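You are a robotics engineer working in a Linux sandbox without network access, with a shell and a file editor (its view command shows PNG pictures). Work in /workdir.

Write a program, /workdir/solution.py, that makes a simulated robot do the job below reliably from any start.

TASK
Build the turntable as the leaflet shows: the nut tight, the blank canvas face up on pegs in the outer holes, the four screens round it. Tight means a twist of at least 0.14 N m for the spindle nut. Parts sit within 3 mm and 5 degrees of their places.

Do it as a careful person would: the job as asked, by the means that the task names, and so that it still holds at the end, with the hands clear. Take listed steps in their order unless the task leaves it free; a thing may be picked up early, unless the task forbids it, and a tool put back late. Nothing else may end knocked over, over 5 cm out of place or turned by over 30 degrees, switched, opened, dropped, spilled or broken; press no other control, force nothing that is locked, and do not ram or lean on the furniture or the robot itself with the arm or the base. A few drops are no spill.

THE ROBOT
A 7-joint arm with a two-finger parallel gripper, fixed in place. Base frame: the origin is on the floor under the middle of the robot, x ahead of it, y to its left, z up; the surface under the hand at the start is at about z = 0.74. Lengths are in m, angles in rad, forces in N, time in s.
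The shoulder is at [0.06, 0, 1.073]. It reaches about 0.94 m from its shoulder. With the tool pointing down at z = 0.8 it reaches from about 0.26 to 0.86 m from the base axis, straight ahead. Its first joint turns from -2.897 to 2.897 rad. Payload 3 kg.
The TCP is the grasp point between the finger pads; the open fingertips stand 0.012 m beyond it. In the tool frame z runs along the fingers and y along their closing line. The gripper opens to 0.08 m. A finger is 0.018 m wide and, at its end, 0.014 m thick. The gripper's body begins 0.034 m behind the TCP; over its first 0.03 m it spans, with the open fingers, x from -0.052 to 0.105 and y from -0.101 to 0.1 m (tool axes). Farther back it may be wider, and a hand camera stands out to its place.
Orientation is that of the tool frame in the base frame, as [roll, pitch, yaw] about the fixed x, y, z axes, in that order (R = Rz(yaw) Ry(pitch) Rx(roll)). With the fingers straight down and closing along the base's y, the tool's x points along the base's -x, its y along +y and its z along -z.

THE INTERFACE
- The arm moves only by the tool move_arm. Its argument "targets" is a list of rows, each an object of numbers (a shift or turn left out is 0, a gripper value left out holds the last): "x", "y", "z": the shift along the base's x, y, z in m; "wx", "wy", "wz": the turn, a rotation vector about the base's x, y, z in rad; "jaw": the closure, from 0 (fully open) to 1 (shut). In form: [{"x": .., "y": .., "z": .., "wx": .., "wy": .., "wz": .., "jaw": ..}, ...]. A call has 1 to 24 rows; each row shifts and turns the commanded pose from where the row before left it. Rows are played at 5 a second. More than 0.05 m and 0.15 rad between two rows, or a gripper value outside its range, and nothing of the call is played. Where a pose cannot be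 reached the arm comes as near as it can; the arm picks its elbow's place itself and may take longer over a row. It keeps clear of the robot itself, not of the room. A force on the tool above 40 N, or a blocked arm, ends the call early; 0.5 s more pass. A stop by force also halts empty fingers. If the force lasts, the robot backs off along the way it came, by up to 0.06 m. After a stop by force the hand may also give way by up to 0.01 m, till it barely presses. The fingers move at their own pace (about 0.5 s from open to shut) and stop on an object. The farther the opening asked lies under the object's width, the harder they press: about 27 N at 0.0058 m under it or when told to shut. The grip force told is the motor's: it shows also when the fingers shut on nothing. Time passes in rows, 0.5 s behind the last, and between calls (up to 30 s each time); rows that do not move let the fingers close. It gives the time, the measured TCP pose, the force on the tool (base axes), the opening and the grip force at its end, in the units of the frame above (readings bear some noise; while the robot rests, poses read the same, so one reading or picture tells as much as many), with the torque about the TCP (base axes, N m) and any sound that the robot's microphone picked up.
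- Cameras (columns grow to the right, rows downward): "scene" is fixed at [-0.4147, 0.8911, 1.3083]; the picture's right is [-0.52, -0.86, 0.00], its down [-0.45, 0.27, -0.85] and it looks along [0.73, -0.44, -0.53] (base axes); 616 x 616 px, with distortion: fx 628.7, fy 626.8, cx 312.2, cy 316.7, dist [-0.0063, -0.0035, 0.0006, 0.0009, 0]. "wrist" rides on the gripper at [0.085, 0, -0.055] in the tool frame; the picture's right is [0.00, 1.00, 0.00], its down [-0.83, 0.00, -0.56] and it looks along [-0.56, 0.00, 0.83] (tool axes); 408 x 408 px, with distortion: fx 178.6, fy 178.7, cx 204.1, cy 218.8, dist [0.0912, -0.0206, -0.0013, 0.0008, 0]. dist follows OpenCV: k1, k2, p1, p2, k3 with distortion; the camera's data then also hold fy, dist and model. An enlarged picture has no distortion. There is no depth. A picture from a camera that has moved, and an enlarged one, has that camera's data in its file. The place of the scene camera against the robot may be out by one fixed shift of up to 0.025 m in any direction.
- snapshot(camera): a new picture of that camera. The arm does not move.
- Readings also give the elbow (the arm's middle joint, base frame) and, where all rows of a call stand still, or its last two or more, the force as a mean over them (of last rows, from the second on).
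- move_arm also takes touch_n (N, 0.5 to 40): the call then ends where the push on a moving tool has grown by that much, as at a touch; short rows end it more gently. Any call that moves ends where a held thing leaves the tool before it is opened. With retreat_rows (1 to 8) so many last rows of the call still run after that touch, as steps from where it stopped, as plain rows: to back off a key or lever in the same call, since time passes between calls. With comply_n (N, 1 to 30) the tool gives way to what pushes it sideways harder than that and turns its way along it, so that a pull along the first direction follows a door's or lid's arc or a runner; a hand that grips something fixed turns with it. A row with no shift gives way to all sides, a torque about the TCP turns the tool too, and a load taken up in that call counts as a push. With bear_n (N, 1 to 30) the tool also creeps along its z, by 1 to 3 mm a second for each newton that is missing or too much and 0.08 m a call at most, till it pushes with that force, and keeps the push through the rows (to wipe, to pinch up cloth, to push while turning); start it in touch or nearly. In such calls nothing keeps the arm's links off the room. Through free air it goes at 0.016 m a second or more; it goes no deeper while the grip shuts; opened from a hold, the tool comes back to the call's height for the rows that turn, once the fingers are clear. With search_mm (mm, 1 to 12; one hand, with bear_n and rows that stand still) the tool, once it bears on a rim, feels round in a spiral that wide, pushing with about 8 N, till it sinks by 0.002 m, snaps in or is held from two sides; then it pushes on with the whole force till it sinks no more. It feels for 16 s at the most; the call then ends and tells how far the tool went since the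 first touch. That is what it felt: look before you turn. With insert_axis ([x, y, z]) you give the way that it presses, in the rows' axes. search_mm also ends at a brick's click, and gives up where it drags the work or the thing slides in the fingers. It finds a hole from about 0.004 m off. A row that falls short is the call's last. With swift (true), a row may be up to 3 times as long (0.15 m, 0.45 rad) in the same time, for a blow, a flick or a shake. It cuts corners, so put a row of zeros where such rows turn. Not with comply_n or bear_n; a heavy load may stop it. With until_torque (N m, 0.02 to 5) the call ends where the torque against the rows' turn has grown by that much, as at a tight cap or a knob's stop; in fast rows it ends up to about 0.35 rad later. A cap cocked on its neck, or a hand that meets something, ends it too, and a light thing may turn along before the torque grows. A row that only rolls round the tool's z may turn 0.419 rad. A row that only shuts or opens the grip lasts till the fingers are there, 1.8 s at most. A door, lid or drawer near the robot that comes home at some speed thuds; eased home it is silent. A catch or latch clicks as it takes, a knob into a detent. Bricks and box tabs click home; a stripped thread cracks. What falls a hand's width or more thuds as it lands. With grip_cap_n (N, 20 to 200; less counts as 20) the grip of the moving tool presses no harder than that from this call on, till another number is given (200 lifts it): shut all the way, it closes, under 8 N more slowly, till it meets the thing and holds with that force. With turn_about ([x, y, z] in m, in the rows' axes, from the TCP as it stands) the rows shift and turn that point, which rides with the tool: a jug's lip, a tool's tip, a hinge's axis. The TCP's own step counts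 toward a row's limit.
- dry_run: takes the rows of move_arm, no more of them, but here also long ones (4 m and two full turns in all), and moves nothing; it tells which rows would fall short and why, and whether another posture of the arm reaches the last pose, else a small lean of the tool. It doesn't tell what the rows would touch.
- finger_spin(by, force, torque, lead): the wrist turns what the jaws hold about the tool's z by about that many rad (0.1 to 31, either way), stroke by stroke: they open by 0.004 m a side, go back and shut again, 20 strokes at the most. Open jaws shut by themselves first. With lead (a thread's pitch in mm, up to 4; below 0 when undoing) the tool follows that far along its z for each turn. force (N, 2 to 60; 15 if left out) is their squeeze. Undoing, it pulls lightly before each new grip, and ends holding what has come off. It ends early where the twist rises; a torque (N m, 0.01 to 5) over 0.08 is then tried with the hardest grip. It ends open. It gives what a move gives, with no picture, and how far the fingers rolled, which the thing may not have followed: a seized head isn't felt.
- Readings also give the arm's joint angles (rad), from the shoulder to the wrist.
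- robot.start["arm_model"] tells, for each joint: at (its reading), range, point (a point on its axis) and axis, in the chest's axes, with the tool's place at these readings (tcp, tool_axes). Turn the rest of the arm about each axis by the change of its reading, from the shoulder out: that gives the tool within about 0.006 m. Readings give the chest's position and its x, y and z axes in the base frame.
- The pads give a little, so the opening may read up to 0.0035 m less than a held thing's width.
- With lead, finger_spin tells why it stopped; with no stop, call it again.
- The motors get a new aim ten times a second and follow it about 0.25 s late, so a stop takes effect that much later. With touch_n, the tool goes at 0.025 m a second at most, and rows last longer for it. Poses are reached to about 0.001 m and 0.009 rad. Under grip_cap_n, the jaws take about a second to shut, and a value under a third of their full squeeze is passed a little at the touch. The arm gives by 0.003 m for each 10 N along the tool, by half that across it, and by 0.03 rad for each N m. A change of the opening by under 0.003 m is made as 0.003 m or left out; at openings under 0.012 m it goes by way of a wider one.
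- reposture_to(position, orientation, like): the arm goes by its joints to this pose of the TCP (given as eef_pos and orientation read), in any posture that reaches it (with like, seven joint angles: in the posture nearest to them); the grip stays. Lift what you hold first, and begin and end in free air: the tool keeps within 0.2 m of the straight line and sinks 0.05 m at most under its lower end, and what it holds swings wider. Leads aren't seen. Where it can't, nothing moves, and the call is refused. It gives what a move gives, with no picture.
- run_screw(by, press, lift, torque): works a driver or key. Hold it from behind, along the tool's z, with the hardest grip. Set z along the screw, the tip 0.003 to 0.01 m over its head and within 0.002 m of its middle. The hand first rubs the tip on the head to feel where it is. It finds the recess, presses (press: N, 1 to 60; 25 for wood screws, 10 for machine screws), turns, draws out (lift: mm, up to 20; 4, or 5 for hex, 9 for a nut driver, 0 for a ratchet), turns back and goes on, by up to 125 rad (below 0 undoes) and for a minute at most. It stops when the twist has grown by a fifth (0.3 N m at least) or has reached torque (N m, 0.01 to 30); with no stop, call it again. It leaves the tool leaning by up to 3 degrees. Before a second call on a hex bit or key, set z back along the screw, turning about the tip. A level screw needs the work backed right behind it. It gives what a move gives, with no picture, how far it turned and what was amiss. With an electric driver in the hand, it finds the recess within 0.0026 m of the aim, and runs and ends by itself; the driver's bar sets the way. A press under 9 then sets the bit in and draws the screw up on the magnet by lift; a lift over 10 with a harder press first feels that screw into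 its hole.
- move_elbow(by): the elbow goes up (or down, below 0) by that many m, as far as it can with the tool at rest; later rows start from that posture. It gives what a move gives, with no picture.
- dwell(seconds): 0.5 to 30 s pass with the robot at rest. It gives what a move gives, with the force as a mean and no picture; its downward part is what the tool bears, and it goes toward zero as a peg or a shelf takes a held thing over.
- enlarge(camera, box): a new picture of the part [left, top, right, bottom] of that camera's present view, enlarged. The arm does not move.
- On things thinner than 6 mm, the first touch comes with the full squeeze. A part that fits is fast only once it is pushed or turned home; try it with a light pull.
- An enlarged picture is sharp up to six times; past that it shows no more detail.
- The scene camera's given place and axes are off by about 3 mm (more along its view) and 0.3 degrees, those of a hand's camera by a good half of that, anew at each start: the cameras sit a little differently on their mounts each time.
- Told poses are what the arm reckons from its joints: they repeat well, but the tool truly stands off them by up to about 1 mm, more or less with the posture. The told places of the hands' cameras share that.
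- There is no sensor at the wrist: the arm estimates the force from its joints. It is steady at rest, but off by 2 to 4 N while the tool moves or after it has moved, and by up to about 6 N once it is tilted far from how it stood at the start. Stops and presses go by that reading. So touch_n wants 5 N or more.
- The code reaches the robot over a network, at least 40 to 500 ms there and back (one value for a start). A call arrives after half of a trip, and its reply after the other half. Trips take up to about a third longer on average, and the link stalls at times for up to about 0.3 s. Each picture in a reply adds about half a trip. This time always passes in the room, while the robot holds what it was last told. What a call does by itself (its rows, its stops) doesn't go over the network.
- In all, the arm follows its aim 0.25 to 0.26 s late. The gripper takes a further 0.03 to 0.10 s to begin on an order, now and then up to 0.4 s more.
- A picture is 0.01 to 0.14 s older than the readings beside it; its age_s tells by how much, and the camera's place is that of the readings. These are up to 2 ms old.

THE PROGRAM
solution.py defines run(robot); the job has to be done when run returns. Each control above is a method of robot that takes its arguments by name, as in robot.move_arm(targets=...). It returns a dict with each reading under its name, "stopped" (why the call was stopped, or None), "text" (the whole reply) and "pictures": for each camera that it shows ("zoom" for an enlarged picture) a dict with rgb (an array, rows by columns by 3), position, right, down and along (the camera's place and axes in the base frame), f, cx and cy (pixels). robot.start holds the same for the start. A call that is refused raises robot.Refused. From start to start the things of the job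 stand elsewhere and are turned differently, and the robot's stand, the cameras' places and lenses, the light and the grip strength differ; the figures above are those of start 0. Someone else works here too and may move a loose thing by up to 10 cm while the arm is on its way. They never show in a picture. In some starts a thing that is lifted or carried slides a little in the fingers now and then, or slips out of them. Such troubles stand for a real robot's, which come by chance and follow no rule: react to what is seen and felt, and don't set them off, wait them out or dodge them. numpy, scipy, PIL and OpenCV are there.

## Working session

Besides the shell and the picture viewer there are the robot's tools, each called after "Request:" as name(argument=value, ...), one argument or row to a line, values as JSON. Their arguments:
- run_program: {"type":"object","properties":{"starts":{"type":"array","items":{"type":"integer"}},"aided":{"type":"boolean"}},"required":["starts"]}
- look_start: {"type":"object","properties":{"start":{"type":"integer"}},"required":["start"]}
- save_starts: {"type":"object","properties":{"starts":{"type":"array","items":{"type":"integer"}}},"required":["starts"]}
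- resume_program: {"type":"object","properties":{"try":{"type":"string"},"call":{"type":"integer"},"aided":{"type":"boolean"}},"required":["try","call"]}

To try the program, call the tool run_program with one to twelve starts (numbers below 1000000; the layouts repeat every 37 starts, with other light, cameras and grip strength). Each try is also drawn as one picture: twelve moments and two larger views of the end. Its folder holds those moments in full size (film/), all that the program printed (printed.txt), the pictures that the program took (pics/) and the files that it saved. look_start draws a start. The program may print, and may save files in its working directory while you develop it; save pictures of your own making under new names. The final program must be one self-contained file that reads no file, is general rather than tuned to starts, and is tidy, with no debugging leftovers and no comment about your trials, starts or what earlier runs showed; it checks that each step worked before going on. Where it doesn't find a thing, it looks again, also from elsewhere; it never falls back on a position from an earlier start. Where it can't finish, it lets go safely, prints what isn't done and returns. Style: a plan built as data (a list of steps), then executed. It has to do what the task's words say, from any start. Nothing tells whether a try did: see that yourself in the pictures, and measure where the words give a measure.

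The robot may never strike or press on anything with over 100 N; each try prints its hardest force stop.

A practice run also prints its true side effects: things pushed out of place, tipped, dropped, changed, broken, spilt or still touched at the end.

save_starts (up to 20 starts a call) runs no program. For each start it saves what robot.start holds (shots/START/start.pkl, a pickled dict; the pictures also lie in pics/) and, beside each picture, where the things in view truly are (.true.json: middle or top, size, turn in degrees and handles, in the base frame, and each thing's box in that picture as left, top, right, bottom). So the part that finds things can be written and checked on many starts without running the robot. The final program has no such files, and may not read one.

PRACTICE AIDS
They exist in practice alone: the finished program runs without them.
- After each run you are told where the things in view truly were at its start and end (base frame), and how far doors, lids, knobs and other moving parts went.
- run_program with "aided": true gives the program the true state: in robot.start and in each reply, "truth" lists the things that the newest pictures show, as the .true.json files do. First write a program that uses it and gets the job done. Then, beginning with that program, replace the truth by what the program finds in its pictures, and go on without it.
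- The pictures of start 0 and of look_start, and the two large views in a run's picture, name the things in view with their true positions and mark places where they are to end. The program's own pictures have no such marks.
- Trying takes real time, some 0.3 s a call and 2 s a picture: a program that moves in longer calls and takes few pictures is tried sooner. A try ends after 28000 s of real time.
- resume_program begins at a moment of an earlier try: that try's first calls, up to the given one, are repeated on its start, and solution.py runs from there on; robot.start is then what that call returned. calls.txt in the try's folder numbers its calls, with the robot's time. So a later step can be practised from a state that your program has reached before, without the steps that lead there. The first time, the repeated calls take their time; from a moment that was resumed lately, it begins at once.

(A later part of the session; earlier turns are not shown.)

```bash
cd /workdir && cat src/e_arm.py src/f_planning.py
```

```text
# ---------------------------------------------------------------- the arm

class Chain:
    """The arm's kinematics, for many postures at a time."""

    def __init__(self, start):
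        model, chest = start["arm_model"], from_axes(*start["chest axes"], start["chest position"])
        self.zero, (self.low, self.high) = np.array(model["at"]), np.transpose(model["range"])
        self.points, self.axes = carry(chest, model["point"]), unit(model["axis"] @ chest[:3, :3].T)
        self.home = chest @ from_axes(*model["tool_axes"], model["tcp"])
        self.skew = np.array([np.cross(np.eye(3), axis) for axis in self.axes])
        self.shoulder = self.points[0]

    def forward(self, q):
        """The tool's poses, and a point and the axis of each joint."""
        angle = (np.atleast_2d(q) - self.zero)[..., None, None]
        links = np.tile(np.eye(4), (len(angle), 7, 1, 1))
        links[..., :3, :3] += np.sin(angle) * self.skew + (1 - np.cos(angle)) * (self.skew @ self.skew)
        links[..., :3, 3] = self.points - (links[..., :3, :3] @ self.points[..., None])[..., 0]
        for k in range(1, 7):
            links[:, k] = links[:, k - 1] @ links[:, k]
        points = (links[..., :3, :3] @ self.points[..., None])[..., 0] + links[..., :3, 3]
        return links[:, -1] @ self.home, points, (links[..., :3, :3] @ self.axes[..., None])[..., 0]

    def strain(self, q):
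        """Grows near the joints' limits, with the arm stretched and with the elbow swung out."""
        off = (2 * q - self.low - self.high) / (self.high - self.low)
        return (off ** 8).sum(-1) * 2 + 0.25 * q[..., 2] ** 2 + 3 * np.maximum(0.95 - q[..., 3], 0) ** 2

    def solve(self, targets, seeds, rounds=40, relax=True):
        """Postures that reach the targets, found from the seeds; rows of NaN where there is none."""
        q = np.array(seeds, float, ndmin=2)
        targets = np.broadcast_to(targets, (len(q), 4, 4))
        for k in range(rounds):
            tool, points, axes = self.forward(q)
            wrong = Rotation.from_matrix(targets[:, :3, :3] @ tool[:, :3, :3].transpose(0, 2, 1)).as_rotvec()
            error = np.c_[targets[:, :3, 3] - tool[:, :3, 3], 0.3 * wrong]
            ways = np.concatenate([np.cross(axes, tool[:, None, :3, 3] - points), 0.3 * axes], 2)
            back = ways @ np.linalg.inv(ways.transpose(0, 2, 1) @ ways + 2e-4 * np.eye(6))
            step = (back @ error[..., None])[..., 0]
            if relax and k < rounds - 8:
                ease = np.clip((self.strain(q)[:, None] - self.strain(q[:, None] + 0.01 * np.eye(7))) * 25, -0.2, 0.2)
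                step += ease - (back @ (ease[:, None] @ ways).transpose(0, 2, 1))[..., 0]
            step *= np.minimum(1, 0.4 / (np.abs(step).max(1, keepdims=True) + 1e-9))
            q = np.clip(q + step, self.low + 0.07, self.high - 0.07)
        q[(np.linalg.norm(error, axis=1) > 0.5 * MM) | (q[:, 3] < 0.6)] = np.nan
        return q

    def postures(self, target, near):
        """The different postures that reach the target, the easiest first."""
        wrist = carry(target, (0, 0, -0.2)) - self.shoulder
        facing = np.arctan2(wrist[1], wrist[0])
        seeds = [(facing, 0.3, 0, 1.9, roll, 1.3, spin) for roll in (-1.6, 0, 1.6) for spin in (-2.9, -0.8, 1.3)]
        q = self.solve(target, [near, *seeds])
        q = q[~np.isnan(q[:, 0]) & (np.abs(q[:, 2]) < 1.3)]
        q = q[np.argsort(self.strain(q) + 0.03 * np.abs(q - near).sum(1))]
        return [a for k, a in enumerate(q) if all(np.abs(a - b).max() > 0.6 for b in q[:k])]


def tool_pose(reply):
    T = shift(*reply["eef_pos"])
    T[:3, :3] = Rotation.from_euler("xyz", reply["orientation"]).as_matrix()
    return T


def row(a, b, share=1.0):
    """The row that leads a share of the way from pose a to pose b."""
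    step = share * np.r_[at(b) - at(a), untwist(b @ inv(a))[3:]]
    return dict(zip(("x", "y", "z", "wx", "wy", "wz"), step.tolist()))


def closure(opening):
    return float(np.clip(1 - opening / 0.08, 0, 1))


class Arm:
    """Moves and pictures; every move starts from the measured pose, with rise added to its told height."""

    def __init__(self, robot):
        self.robot, self.chain, self.reply = robot, Chain(robot.start), robot.start
        self.tool, self.rise = tool_pose(robot.start), 0.0
        self.lens = robot.snapshot(camera="wrist")["pictures"]["wrist"]
        self.mount, self.error = inv(self.tool) @ camera_pose(self.lens), np.eye(4)

    @property
    def joints(self):
        return np.array(self.reply["joint angles"])

    @property
    def width(self):
        return self.reply["width"]

    def note(self, reply):
        self.reply, self.tool = reply, shift(z=self.rise) @ tool_pose(reply)
        return reply["stopped"]

    def correct_height(self, change):
        self.rise += change
        self.tool = shift(z=change) @ self.tool

    def play(self, rows, **options):
        """Plays rows; tells why they were cut short, if they were."""
        for first in range(0, len(rows), 24):
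            stopped = self.note(self.robot.move_arm(targets=rows[first:first + 24], **options))
            if stopped:
                return stopped
        return None

    def rows(self, poses, speed):
        """Rows that lead from the present pose through the poses, in straight lines."""
        rows = []
        for a, b in zip([self.tool, *poses], poses):
            length = max(np.linalg.norm(at(b) - at(a)), np.linalg.norm(untwist(b @ inv(a))[3:]) / 3)
            count = 1 + int(length * 5 / speed)
            rows += [row(a, b, 1 / count)] * count
        return rows

    def move(self, *poses, speed=0.12, **options):
        return self.play([*self.rows(poses, speed), {}], **options)

    def follow(self, way, **options):
        """Moves through (pose, opening) pairs that lie close together, with the jaws in step."""
        poses = [self.tool, *[pose for pose, _ in way]]
        rows = [{**row(a, b), "jaw": closure(opening)} for a, (b, opening) in zip(poses, way)]
        stopped = self.play([*rows, {}], **options)
        if stopped:
            raise Trouble("a move ended early: " + stopped)

    def go(self, target, within=3 * MM, **options):
        """Moves through free air to the target, and takes out what the joints' friction leaves."""
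        for _ in range(5):
            off = untwist(inv(self.tool) @ target)
            if np.linalg.norm(off[:3]) < within and np.linalg.norm(off[3:]) < 0.003 + 6 * within:
                return
            slight = np.linalg.norm(off[:3]) < 1.5 * MM and np.linalg.norm(off[3:]) < 0.015
            stopped = self.move(self.tool @ twist(0.6 * off) if slight else target, **options)
            if stopped:
                raise Trouble("a move ended early: " + stopped)
        if np.linalg.norm(at(self.tool) - at(target)) > max(within, 4 * MM):
            raise Trouble("the hand does not get to its place")

    def swing(self, posture):
        """Goes to the posture along a straight line in the joints' space."""
        start = self.joints
        for share in np.linspace(0, 1, 2 + int(np.abs(posture - start).max() / 1.2))[1:]:
            q = start + share * (posture - start)
            T = self.chain.forward(q)[0][0]
            try:
                stopped = self.note(self.robot.reposture_to(
                    position=at(T).tolist(), orientation=Rotation.from_matrix(T[:3, :3]).as_euler("xyz").tolist(),
                    like=q.tolist()))
            except self.robot.Refused:
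                between = self.chain.forward(np.linspace(self.joints, q, 9)[1:])[0]
                stopped = self.move(*between, speed=0.2)
            if stopped:
                raise Trouble("a move ended early: " + stopped)

    def jaws(self, opening, **options):
        self.play([{"jaw": closure(opening)}] * 2, **options)

    def crop(self, middle, size):
        """An enlarged picture of a square of the wrist camera's view."""
        full = len(self.lens["rgb"])
        size = int(np.clip(size, full / 6, full))
        left, top = np.clip(np.subtract(middle, size / 2), 0, full - size).astype(int).tolist()
        data = self.robot.enlarge(camera="wrist", box=[left, top, left + size, top + size])["pictures"]["zoom"]
        self.tool = shift(z=self.rise) @ camera_pose(data) @ inv(self.mount)
        return Picture(data, self.tool, self.mount, self.width, self.error)

    def picture(self, points, margin=8 * MM):
        """A picture, enlarged as far as it still shows the points."""
        local = carry(inv(self.tool @ self.error @ self.mount), (np.reshape(points, (-1, 1, 3))
                      + margin * np.r_[np.eye(3), -np.eye(3)]).reshape(-1, 3))
        rays = np.clip(local[:, :2] / np.maximum(local[:, 2:], 1e-3), -1.3, 1.3)
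        squared = (rays ** 2).sum(1, keepdims=True)
        bend = 1 + self.lens["dist"][0] * squared + self.lens["dist"][1] * squared ** 2
        pixels = np.clip(self.lens["f"] * rays * bend + (self.lens["cx"], self.lens["cy"]), 0, len(self.lens["rgb"]))
        return self.crop((pixels.min(0) + pixels.max(0)) / 2, np.ptp(pixels, axis=0).max())

    def finger_pictures(self):
        pictures = []
        for opening in (0.03, 0.08):
            self.jaws(opening)
            self.play([{}])
            pictures += [self.picture(carry(self.tool, (0, side * (opening / 2 + 0.006), 0.002)), 0.02) for side in (-1, 1)]
        return pictures

    def tiles(self):
        """Enlarged pictures that together show all in front of the fingers."""
        third = len(self.lens["rgb"]) / 3
        return [self.crop(middle, third) for middle in grid((0.5, 1.5, 2.5), (0.5, 1.4)) * third]


# ---------------------------------------------------------------- planning

# Boxes round the hand in the tool's frame, mirrored in y; those of a finger count from its pad.
JAW = np.array([[(-9.5, 9.5), (0, 14.5), (-6, 12)], [(-9.5, 9.5), (7, 20), (-12.5, -7)],
                [(-10.5, 10.5), (10, 27), (-34, -12.5)]]) * MM
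BODY = np.array([[(-33, 33), (0, 103), (-128, -33)], [(-53, -32), (0, 20), (-82, -34)],
                 [(32, 60), (0, 14), (-128, -62)], [(60, 117), (0, 22), (-97, -54)],
                 [(82, 103), (0, 22), (-60, -44)]]) * MM
RISE = np.outer((0, 6, 14, 26, 45, 70), UP) * MM
HOVER = 0.1


@dataclass(eq=False)
class Grip:
    """The tool's pose in a thing's frame, the jaws' openings on it and round it, and its drawback."""
    pose: np.ndarray
    width: float
    opening: float
    cost: float = 0.0


@dataclass(eq=False)
class Stance:
    """One way for the arm to hold a thing at a pose; posture is that above it."""
    cost: float
    pose: np.ndarray
    posture: np.ndarray
    goal: int


def low_grip(lean, x=0.0, clear=2 * MM):
    """The tool's pose with the lowest corner of its pads just clear of a thing's underside."""
    height = clear + 12 * MM * np.cos(lean) + 9.5 * MM * abs(np.sin(lean))
    return pointing_down((x - 3 * MM * np.sin(lean), 0, height), 0, lean)


def peg_grip(lean):
    """Keeps the pads clear of the arm when the peg is seated, and of the table when it lies."""
    c, s = abs(np.cos(lean)), abs(np.sin(lean))
    aside = 12 * s + 9.5 * c - 10 if s > 0.6 else 3 * s
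    return pointing_down(np.array([-np.sign(lean) * aside, 0, 12 * c + 9.5 * s - 7.3]) * MM, 0, lean)


def screen_grip(lean, past):
    """Off the middle of the top edge, so far that the camera looks down past the screen's end."""
    return pointing_down(np.array([101 * np.cos(33 * DEG - lean) - 116 - past, 0, 95]) * MM, 0, lean)


def grips_for(thing):
    leans = np.array([0, 12, -12, 22, -22, 32, -42]) * DEG
    if thing.shape is PEG:
        leans = np.r_[leans, np.array([45, 50, -62, -68, 70, 90, -90]) * DEG]
        poses = [(peg_grip(a), abs(a) * 2) for a in leans]
    elif thing.shape in (YELLOW, ORANGE):
        poses = [(low_grip(a, x * MM), abs(a) * 3 + abs(x + 30) / 60) for a in leans for x in (-42, 42, -66, 66)]
    elif thing.shape is HUB:
        poses = [(turn(z=(45 + off) * DEG) @ low_grip(a, clear=7 * MM), abs(a) * 3 + (off / 22) ** 2)
                 for a in leans for off in (0, -12, 12, -30, 30, 45)]
    elif thing.shape is SCREEN:
        grips = [Grip(screen_grip(a * DEG, past), 3 * MM, 15 * MM, abs(a) / 15 + past / 12)
                 for a in (0, 8, -8, 16, -16) for past in (15, 35, 55)]
        return sorted(grips, key=lambda grip: grip.cost)
    else:
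        poses = [(low_grip(a, clear=(3 if thing.shape is NUT else 2) * MM), abs(a) * 3) for a in leans]
    width = np.ptp(thing.shape.corners[:, 1])
    grips = [Grip(pose, width, width + room * MM, cost + extra) for pose, cost in poses for room, extra in ((12, 0), (6, 1.2))]
    return sorted(grips, key=lambda grip: grip.cost)


def turns_of(thing):
    """The turns about its own axis that leave a thing as it is."""
    period = kind_of(thing.name).period
    return [turn(z=yaw) for yaw in np.arange(0, 2 * np.pi - 0.01, period or 15 * DEG)]


class Room:
    """What the arm has to keep clear of."""

    def __init__(self, chain, things):
        self.chain = chain
        self.cloud = np.concatenate([np.zeros((1, 3)), *[carry(t.pose, t.shape.skin) for t in things]])
        self.tree = cKDTree(self.cloud)

    def hand_gaps(self, tools, width, opening, sweep=RISE):
        """For each pose, the gaps of the hand's boxes to things and to the table, while it sweeps."""
        boxes = np.r_[JAW + np.array([(0, 0), (width / 2, opening / 2), (0, 0)]), BODY]
        corners = np.concatenate([grid(x, (-y[1], y[1]), z) for x, y, z in boxes])
        low, high = np.float32(boxes).transpose(2, 0, 1)[:, :, :, None]
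        gaps = []
        for tool in tools:
            lowest = carry(tool, corners)[:, 2].reshape(len(boxes), -1).min(1) - TABLE
            near = self.cloud[self.tree.query_ball_point(carry(tool, (0.02, 0, -0.06)), 0.16)] if lowest.min() > 0 else []
            local = np.float32(carry(inv(tool), (np.reshape(near, (-1, 1, 3)) - sweep).reshape(-1, 3)))
            local[:, 1] = np.abs(local[:, 1])
            local = local[(local[:, 2] < 0.03) & ((local[:, 2] < -0.015) | (np.abs(local[:, 0]) < 0.03))].T.copy()
            outside = np.maximum(np.maximum(low - local, local - high), 0)
            gap = np.sqrt((outside ** 2).sum(1).min(1, initial=1))
            gaps.append(np.minimum(gap, np.where((lowest > MM) & (np.arange(len(boxes)) == 0), 1, lowest)))
        return np.array(gaps)

    def link_gaps(self, postures):
        """For each posture, the gap that wrist and forearm leave."""
        tools, points, _ = self.chain.forward(postures)
        line = np.stack([*[tools[:, :3, 3] - back * tools[:, :3, 2] for back in (0.14, 0.22)], points[:, 5], points[:, 3]], 1)
        balls = np.concatenate([line[:, :-1] + s * np.diff(line, axis=1) for s in np.arange(0, 1, 0.2)], 1)
        return (np.minimum(self.tree.query(balls)[0], balls[..., 2] - TABLE) - np.tile((50, 60, 65), 5) * MM).min(1)

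    def passes(self, postures, opening, load):
        """Whether the arm can go through the postures with its load (points in the tool's frame)."""
        tools = self.chain.forward(postures)[0]
        points = np.concatenate([carry(tool, load) for tool in tools])
        gaps = (self.tree.query(points)[0], points[:, 2] - TABLE, self.link_gaps(postures),
                self.hand_gaps(tools, 0, opening, RISE[:1]))
        return min(gap.min(initial=1) for gap in gaps) > 18 * MM

    def reach(self, tools, near):
        """What it costs to pass through the poses, and the posture at the first of them."""
        for q in self.chain.postures(tools[-1], near):
            way = self.chain.solve(np.array(tools), [q] * len(tools), relax=False)
            if not np.isnan(way).any() and np.abs(way - q).max() < 0.9 and self.link_gaps(way).min() > 5 * MM:
                return self.chain.strain(way).max() + 0.1 * np.abs(way[0] - near).sum(), way[0]
        return np.inf, None

    def stance(self, goals, turns, grip, near, sweep=RISE, limit=np.inf):
        """The best way to hold a thing at one of the goals, if one costs less than the limit."""
        poses = [goal @ T for goal in goals for T in turns]
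        tools = np.array([pose @ grip.pose for pose in poses])
        costs = crowding(self.hand_gaps(tools, grip.width, grip.opening, sweep)) + 30 * tools[:, 2, 1] ** 2
        best = None
        for k in np.argsort(costs, kind="stable"):
            if costs[k] < limit:
                cost, posture = self.reach([shift(z=HOVER) @ tools[k], tools[k]], near)
                if costs[k] + cost < limit:
                    best, limit = Stance(costs[k] + cost, poses[k], posture, k // len(turns)), costs[k] + cost - 0.25
        return best

    def way_out(self, thing):
        """The slide that frees a thing from under a neighbour before it is lifted."""
        if thing.shape is SCREEN or thing.astray:
            return np.zeros(3)
        skin = carry(thing.pose, thing.shape.skin)
        above = cKDTree(self.cloud[self.cloud[:, 2] > skin[:, 2].min() + 2 * MM])
        slides = [np.zeros(3)] + [carry(turn(z=a * DEG), (far * MM, 0, 0)) for far in (5, 10, 15) for a in range(0, 360, 30)]
        gaps = np.array([above.query(skin + slide + RISE[:, None], distance_upper_bound=6 * MM)[0].min() for slide in slides])
        merit = np.minimum(gaps, 6 * MM) - np.linalg.norm(slides, axis=1) / 4 - (gaps < 3 * MM)
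        return slides[merit.argmax() if gaps[0] < 3 * MM <= gaps.max() else 0]

    def transfer(self, thing, goals, near, grips=None):
        """The best grip for taking a thing to one of the goals, with the stances at both ends."""
        turns, best, limit = turns_of(thing), None, 30.0
        sweep = np.r_[RISE, RISE + self.way_out(thing)]
        sweep = np.unique(sweep, axis=0)
        for grip in grips or grips_for(thing):
            if grip.cost < limit:
                take = self.stance([thing.pose], turns, grip, near, sweep, limit - grip.cost)
                put = take and self.stance(goals, turns, grip, take.posture, RISE, limit - grip.cost - take.cost)
                if put:
                    best, limit = (grip, take, put), grip.cost + take.cost + put.cost - 0.5
        return best


def crowding(gaps):
    """A cost for each row of gaps: 0 where there is room, infinite where the hand does not fit."""
    return np.where(gaps.min(-1) < 1.2 * MM, np.inf, (np.maximum(0, 1 - gaps / (9 * MM)) ** 3 * 6).sum(-1))
```

```bash
cd /workdir && cat src/g_handling.py
```

```text
# ---------------------------------------------------------------- looking, taking and putting

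FINE = 0.55 * MM
PEGS = [f"peg {k}" for k in (1, 2, 3, 4)]
SCREENS = [f"screen {k}" for k in (1, 2, 3, 4)]
PARTS = ["yellow arm", "orange arm", "hub", "slide ring", "nut", "collar", *PEGS]


@dataclass
class Load:
    """What the hand holds: the grip as last seen, and where the thing was taken from."""
    thing: Thing
    grip: Grip
    source: np.ndarray


def corners(thing):
    return carry(thing.pose, thing.shape.corners)


def extent(thing):
    """What a close picture takes in: a screen's near end, and so much round the nut that its lobes blur."""
    if thing.shape is SCREEN:
        return carry(thing.pose, np.r_[box((-135, -30), (0,), (0,)), box((-115, -30), (0,), (105,))])
    return carry(thing.pose, thing.shape.corners * ((3.2, 3.2, 1) if thing.shape is NUT else 1))


def differ(a, b, period, within=8 * MM):
    """Whether two poses of a thing differ by more than a survey can tell."""
    turned = abs(wrap(yaw_of(a) - yaw_of(b), period)) if period else np.linalg.norm(a[:3, 2] - b[:3, 2])
    return np.linalg.norm(at(a) - at(b)) > within or turned > 8 * DEG


class Worker:
    """Knows where things are, and moves them."""

    def __init__(self, robot):
        self.arm, self.failures = Arm(robot), (Trouble, ValueError, robot.Refused)
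        self.things, self.mounted = {}, []
        self.load = self.survey = None
        self.errand, self.left_at = ("", []), at(self.arm.tool)

    def holds(self):
        """Whether the fingers are still kept apart by the load."""
        width = self.load.grip.width
        return self.arm.width > max(width - 6 * MM, width / 3)

    def check_hold(self):
        if not self.holds():
            raise Trouble(f"the {self.load.thing.name} has left the fingers")

    def unload(self, rest):
        """Notes that the hand is empty, and where the thing should now be."""
        self.load.thing.pose, self.load, self.left_at = rest, None, at(rest)

    def others(self, *apart):
        return [t for t in self.things.values() if t not in (*apart, self.load and self.load.thing)]

    def picture(self, points, margin=8 * MM):
        """A picture of the points that knows what the load hides."""
        picture = self.arm.picture(points, margin)
        if self.load:
            picture.held = [Thing("load", self.load.thing.shape, picture.tool @ inv(self.load.grip.pose))]
        return picture

    def around(self, thing, within=0.12):
        return [t for t in self.others(thing) if t.shape is not SCREEN and distance(t, at(thing.pose)) < within]

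    def room(self, *apart):
        return Room(self.arm.chain, self.others(*apart))

    def turning(self):
        return [name for name in self.mounted if name not in ("base", "spindle", "nut", *SCREENS)]

    def group_of(self, thing):
        """The names of the things that go along with a thing."""
        racked = [name for name in SCREENS if name in self.things and name not in self.mounted]
        groups = self.turning(), self.mounted, ["canvas", "stand"]
        return next((group for group in groups if thing.name in group), [thing.name, *racked * (thing.shape is RACK)])

    def shift_all(self, names, change):
        for name in names:
            self.things[name].pose = change @ self.things[name].pose

    def travel(self, posture):
        """Goes to a posture, as low as the things on the way allow."""
        arm, load = self.arm, self.load
        room = self.room()
        points = carry(inv(load.grip.pose), load.thing.shape.skin[::5]) if load else np.zeros((1, 3))
        points = np.r_[points, points + (0, 0, 15 * MM)]
        ends = np.array([arm.joints, posture])
        tools, raised = arm.chain.forward(ends)[0], ends
        for level in tools[:, 2, 3].min() + np.arange(0, 0.3, 0.03):
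            higher = arm.chain.solve(np.array([shift(z=max(level - T[2, 3], 0)) @ T for T in tools]), raised, relax=False)
            raised = np.where(np.isnan(higher), raised, higher)
            if room.passes(np.linspace(*raised, 4 + int(np.ptp(raised, axis=0).max() * 12)), arm.width, points):
                break
        else:
            raise Trouble("there is no free way for the arm")
        arm.go(moved_to(arm.tool, at(arm.tool) + at(arm.chain.forward(raised[0])[0][0]) - at(tools[0])))
        arm.swing(raised[1])
        arm.go(tools[1], 10 * MM)

    def visit(self, *tools):
        """Goes to the easiest of the tool's poses, and returns it."""
        room = self.room()
        free = [T for T, gaps in zip(tools, room.hand_gaps(tools, 0, 0.08)) if gaps.min() > 20 * MM]
        cost, posture = min((room.reach([T], self.arm.joints) for T in free), key=lambda r: r[0], default=(0, None))
        if posture is None:
            raise Trouble("the hand cannot get to where it would look from")
        self.travel(posture)
        self.arm.play([{}])
        return min(tools, key=lambda tool: np.linalg.norm(tool - self.arm.tool))

    def look_down(self, height=0.19):
        """Brings the hand over the middle of the turntable."""
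        base = self.things["base"].pose
        self.visit(*[base @ pointing_down((0, 0, height), k * np.pi / 2) for k in range(4)])

    def look_over_table(self, offset=0.0):
        """Finds the base and all that is not yet mounted; offset turns the views to look from elsewhere."""
        pictures, azimuths = [], np.array([95, 52, 9, -34]) * DEG + offset
        for azimuth in azimuths[::1 if self.arm.joints[0] > 0.5 else -1]:
            above = moved_to(flat(0, 0, 0, azimuth), (*self.arm.chain.shoulder[:2], TABLE + 0.455))
            self.visit(pointing_down(carry(above, (0.45, 0, 0)), azimuth))
            pictures += self.arm.tiles()
        self.survey = Survey(pictures)
        self.find_turntable()
        self.find_parts()
        self.survey.shades.clear()

    def find_turntable(self):
        base = self.survey.find("base", [])
        if base is None:
            raise Trouble("the base is not found")
        if not self.mounted:
            self.things.update(base=base, spindle=Thing("spindle", SPINDLE, base.pose))
            self.mounted = ["base", "spindle"]
        before = self.things["base"].pose
        if differ(base.pose, before, np.pi / 2):
            yaw = yaw_of(before) + wrap(yaw_of(base.pose) - yaw_of(before), np.pi / 2)
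            self.shift_all(self.mounted, flat(*at(base.pose), yaw) @ inv(before))
        cross = carry(base.pose, box((-70, 70), (-70, 70), (54,)))
        self.follow_turn(max(self.survey.showing(base), key=lambda picture: picture.sees(cross).sum()), 180)

    def find_parts(self):
        """The part of the errand is looked for last, as it may have fallen on the others."""
        before, (wanted, seats) = list(self.things.values()), self.errand
        names = [name for name in ("leaflet", "holder", "rack") if name not in self.things]
        names += [name for name in ("canvas", *PARTS) if name not in self.mounted]
        names.sort(key=lambda name: (family(name) == wanted, list(KINDS).index(family(name))))
        self.things = {name: t for name, t in self.things.items() if name not in names}
        for name in names:
            last = name == names[-1] and family(name) == wanted
            thing = self.survey.find(name, self.others(), seats * last, self.left_at)
            if thing:
                same = [t for t in before if t.shape is thing.shape and t.astray == thing.astray
                        and not differ(t.pose, thing.pose, kind_of(name).period, 6 * MM)]
                self.things[name] = replace([*same, thing][0], name=name)
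        if "canvas" in self.things and "stand" not in self.things:
            self.things["stand"] = Thing("stand", STAND, self.stand_pose())

    def stand_pose(self):
        """The stand under the canvas has its long side across the way from the base."""
        canvas = self.things["canvas"].pose
        x, y, _ = carry(inv(canvas), at(self.things["base"].pose))
        return canvas @ turn(z=np.pi / 2 * (abs(x) > abs(y)))

    def locate(self, thing, pictures, spread, within=0.0, least=0.3):
        """Measures a thing in close pictures, after a search within so far round it."""
        trials, others = [replace(thing)], self.around(thing)
        if within:
            trials.append(replace(thing))
            snap(trials[1], pictures, others, within, 3 * DEG * (spread[5] > 0.05), blur=3.5)
        shares = [fit_resting(trial, pictures, spread, others) for trial in trials]
        if max(shares) < least:
            raise Trouble(f"the {thing.name} is not where it was")
        self.shift_all(self.group_of(thing), trials[np.argmax(shares)].pose @ inv(thing.pose))

    def follow_turn(self, picture, span=42):
        """The cross spins freely: finds how far it has turned since it was last seen, up to span degrees."""
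        axle, names, results = self.things["spindle"].pose, self.turning(), []
        if names:
            self.shift_all(names, shift(*(at(axle) - at(self.things[names[0]].pose))[:2]))
        steps = np.linspace(-2 * MM, 2 * MM, 7)
        moves = grid(steps, steps, 0, 0, 0, np.linspace(-3, 3, 13) * DEG)
        for angle in np.arange(-span, span + 1, 6) * DEG:
            change = axle @ turn(z=angle) @ inv(axle)
            parts = [replace(self.things[name], pose=change @ self.things[name].pose) for name in names]
            scores = sum(scan(part, [picture], moves, axle, parts, 3) for part in parts if part.shape not in (RING, COLLAR))
            if np.any(scores):
                results.append((scores.max() * (0.87 - 0.02 * abs(angle) if angle else 1), angle + moves[scores.argmax(), 5]))
        self.shift_all(names, axle @ turn(z=max(results, default=(0, 0))[1]) @ inv(axle))

    def check_neighbours(self, thing):
        """Makes sure that the loose things round a thing still lie where they were seen."""
        near = [t for t in self.around(thing, 0.17) if t.name in PARTS and t.name not in self.mounted]
        picture = near and self.arm.picture(np.concatenate([corners(t) for t in near]))
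        for other in near:
            if picture.sees(carry(other.pose, other.shape.skin), self.around(other)).mean() > 0.6:
                self.locate(other, [picture], leeway(other), 6 * MM, least=0.22)

    def sight(self, thing, tool):
        """Measures a thing from two heights over the tool's pose at it; returns the pictures."""
        relative, pictures = inv(thing.pose) @ tool, []
        for height, within in ((HOVER, 8 * MM), (0.045, 2 * MM)):
            self.arm.go(shift(z=height) @ thing.pose @ relative, 10 * MM)
            pictures.append(self.arm.picture(extent(thing), 4 * MM + within))
            self.locate(thing, pictures[-1:], leeway(thing), within)
        self.locate(thing, pictures, leeway(thing))
        return pictures

    def approach(self, thing, grip, stance):
        """Looks at the thing closely, or at the rack for a screen, and brings the open fingers round it."""
        arm, thing.pose = self.arm, stance.pose
        arm.jaws(grip.opening)
        self.travel(stance.posture)
        self.check_neighbours(thing)
        pictures = self.sight(self.things["rack"] if thing.shape is SCREEN else thing, thing.pose @ grip.pose)
        if thing.shape is PEG and lies(thing):
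            turn_cone_right(thing, pictures, self.around(thing))
            if thing.pose[:3, 2] @ stance.pose[:3, 2] < 0:
                raise Trouble("the peg lies the other way round")
        tool = thing.pose @ grip.pose
        if self.room(thing).hand_gaps([tool], grip.width, grip.opening).min() < 0.3 * MM:
            raise Trouble(f"there is no room for the fingers at the {thing.name}")
        arm.go(shift(z=np.ptp(corners(thing)[:, 2]).clip(0.015, 0.03)) @ tool, FINE)
        arm.go(tool, FINE, speed=0.03, touch_n=8)

    def take(self, thing, grip, stance):
        """Grips a thing and lifts it."""
        self.approach(thing, grip, stance)
        arm, slide = self.arm, self.room(thing).way_out(thing)
        arm.jaws(0, grip_cap_n=40)
        if not max(grip.width - 5 * MM, grip.width / 3) < arm.width < grip.width + 2 * MM:
            raise Trouble(f"the fingers did not get the {thing.name}")
        along_pads = untwist(inv(thing.pose @ grip.pose) @ arm.tool) * (1, 0, 1, 0, 1, 0)
        self.load = Load(thing, replace(grip, pose=grip.pose @ twist(along_pads)), thing.pose)
        if slide.any():
            arm.go(shift(*slide + 0.7 * MM * UP) @ arm.tool, MM, speed=0.02, touch_n=10)
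        lifted, rest = shift(z=0.03) @ arm.tool, shift(*slide) @ thing.pose
        arm.move(lifted, speed=0.05)
        if self.see_load() > 7 * MM and self.let_down(rest):
            raise Trouble(f"the {thing.name} slid in the fingers")
        arm.go(lifted, speed=0.05)

    def let_down(self, rest):
        """Lowers the load as it hangs, and lets go if it gets down to the level of its rest."""
        load = self.load
        hanging, shape = self.arm.tool @ inv(load.grip.pose), load.thing.shape
        height = carry(hanging, shape.corners)[:, 2].min() - carry(rest, shape.corners)[:, 2].min()
        if self.lower(shift(z=-height) @ hanging, force=6) > 7 * MM:
            return False
        self.release(beneath(hanging, rest))
        return True

    def see_load(self):
        """Measures how the load sits in the fingers; returns how far it has slid."""
        arm, thing, grip = self.arm, self.load.thing, self.load.grip
        self.check_hold()
        shape = pinched_canvas(arm.width + 0.05 * MM) if thing.shape is CANVAS else thing.shape
        thing = Thing(thing.name, shape, arm.tool @ inv(grip.pose))
        picture = arm.picture(extent(thing))
        thing.pose = picture.tool @ inv(grip.pose)
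        if find_in_hand(thing, picture) < 0.25:
            raise Trouble(f"the {thing.name} is not seen in the fingers")
        before, grip.pose = grip.pose, inv(thing.pose) @ picture.tool
        return np.linalg.norm(at(grip.pose) - at(before))

    def bring(self, stance, entry, aim=None, aside=0.0):
        """Carries the load to just above its entry into a seat; returns the seat's pose.

        aim measures the seat in the pictures so far and returns its pose. A load that would hide
        the seat waits so far aside for the first of them.
        """
        arm, load, seat, pictures = self.arm, self.load, stance.pose, []
        self.travel(stance.posture)
        for height, offset in ((entry + 0.04, aside), (entry + 0.01, 0)):
            arm.go(shift(z=height) @ seat @ load.grip.pose @ shift(y=offset), MM)
            self.see_load()
            seat = aim(pictures) if aim else seat
        if self.room().hand_gaps([seat @ load.grip.pose], load.grip.width, load.grip.opening).min() < 0.1 * MM:
            raise Trouble(f"the {load.thing.name} has slid too far in the fingers")
        arm.go(shift(z=entry + 3 * MM) @ seat @ load.grip.pose, FINE, speed=0.025, touch_n=15)
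        return seat

    def lower(self, seat, beyond=2.5 * MM, force=7):
        """Lowers the load till it touches; returns how far above the seat that is."""
        self.arm.move(shift(z=-beyond) @ seat @ self.load.grip.pose, speed=0.02, touch_n=force)
        return self.height_over(seat)

    def height_over(self, seat):
        self.check_hold()
        return (self.arm.tool @ inv(self.load.grip.pose))[2, 3] - seat[2, 3]

    def release(self, rest):
        """Opens the fingers, at first only just, and backs off upward; rest is where the thing should then be."""
        arm, load = self.arm, self.load
        if load.thing.shape is not SCREEN:
            arm.jaws(load.grip.width + 2.5 * MM)
        arm.jaws(load.grip.opening)
        self.unload(rest)
        arm.go(shift(z=0.02) @ arm.tool, speed=0.05)
        arm.go(shift(z=0.035) @ arm.tool)

    def set_down(self, stance):
        """Puts the load on the table."""
        seat = self.bring(stance, 0.02)
        self.lower(seat, force=6)
        self.load.thing.astray = False
        self.release(seat)

    def put_back(self):
        """Lowers the load by feel where it came from."""
        arm, load = self.arm, self.load
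        stance = self.room().stance([load.source], turns_of(load.thing), load.grip, arm.joints)
        seat = stance.pose if stance else shift(z=3 * MM) @ load.source
        self.visit(shift(z=HOVER) @ seat @ load.grip.pose)
        arm.go(shift(z=0.04) @ seat @ load.grip.pose, FINE)
        self.lower(seat, force=6)
        self.release(seat)

    def move_aside(self, thing, suits):
        """Lays a thing on a free spot from which it can go on, as told by suits."""
        room, pose = self.room(thing), turn(z=yaw_of(thing.pose))
        if thing.shape is PEG and lies(thing):
            pose = turn(z=np.arctan2(thing.pose[1, 2], thing.pose[0, 2])) @ LYING
        level = TABLE - carry(pose, thing.shape.corners)[:, 2].min()
        yaws = np.arange(0, 2 * np.pi, np.pi / 4) if lies(thing) or thing.shape in (YELLOW, ORANGE) else [0]
        for spot in itertools.islice(self.survey.free_spots(self.others(thing), self.arm.chain.shoulder), 6):
            for yaw in sorted(yaws, key=lambda yaw: abs(wrap(yaw))):
                goal = moved_to(turn(z=yaw) @ pose, (*spot, level))
                laid = Thing(thing.name, thing.shape, goal)
                skin = carry(goal, thing.shape.skin)
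                if room.tree.query(skin)[0].min() > 15 * MM and self.survey.on_table(skin) and suits(laid):
                    plan = room.transfer(thing, [goal], self.arm.joints)
                    if plan:
                        self.take(thing, *plan[:2])
                        self.set_down(plan[2])
                        return True
        return False

    def drag_free(self, thing):
        """Draws a thing sideways under the shut fingertips, toward room and within reach; one that lies rolls."""
        arm, room, skin = self.arm, self.room(thing), carry(thing.pose, thing.shape.skin)

        def merit(heading):
            moved = skin + carry(turn(z=heading), (0.015, 0, 0))
            beyond = np.linalg.norm((moved.mean(0) - arm.chain.shoulder)[:2]) - 0.7
            return min(room.tree.query(moved)[0].min(), 0.03) - max(beyond, 0) / 2 + self.survey.on_table(moved)

        if thing.shape is PEG and not lies(thing) or thing.shape is SCREEN:
            return False
        far, leans = (0.012, (0,)) if lies(thing) else (0.045, (0, 25, 45))
        x, y, _ = thing.pose[:3, 2 * lies(thing)]
        heading = max(np.arctan2(y, x) + np.array([-0.5, 0.5]) * np.pi, key=merit)
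        slide = carry(turn(z=heading), (far, 0, 0))
        top = np.r_[skin.mean(0)[:2], skin[:, 2].max() + 12 * MM] - slide / 2 * lies(thing)
        arm.jaws(0)
        tool = self.visit(*[pointing_down(top + 0.06 * UP, heading + k * np.pi / 2, lean * DEG)
                            for k in range(4) for lean in leans])
        arm.go(shift(z=-0.05) @ tool, MM, touch_n=8)
        arm.move(shift(z=-0.065) @ tool, speed=0.01, touch_n=5)
        arm.move(shift(*slide * (1 + lies(thing))) @ arm.tool, speed=0.012, bear_n=7)
        thing.pose = shift(*slide) @ thing.pose
        arm.go(shift(z=0.05) @ arm.tool, speed=0.03)
        return True

    def stance_at(self, goals, thing, grip):
        stance = self.room(thing).stance(goals, turns_of(thing), grip, self.arm.joints)
        if not stance:
            raise Trouble(f"there is no way for the hand with the {thing.name}")
        return stance

    def fetch(self, thing, goals, grips=None):
        """Takes a thing so that it can go to one of the goals; returns the stance there."""
        def plan_for(candidate, *apart):
            return self.room(thing, *apart).transfer(candidate, goals, self.arm.joints, grips)

        if self.load:
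            return self.stance_at(goals, thing, self.load.grip)
        for _ in range(4):
            plan = plan_for(thing)
            if plan:
                self.take(thing, *plan[:2])
                return plan[2]
            loose = [t for t in self.around(thing) if t.name in PARTS and t.name not in self.mounted]
            loose.sort(key=lambda t: distance(t, at(thing.pose)))
            can_take = self.room(thing).transfer(thing, [thing.pose], self.arm.joints)
            if not (can_take and self.move_aside(thing, plan_for)
                    or any(self.move_aside(other, lambda laid: distance(laid, at(thing.pose)) > 0.08) for other in loose)
                    or self.drag_free(thing)):
                break
        raise Trouble(f"there is no way to take the {thing.name}")
```

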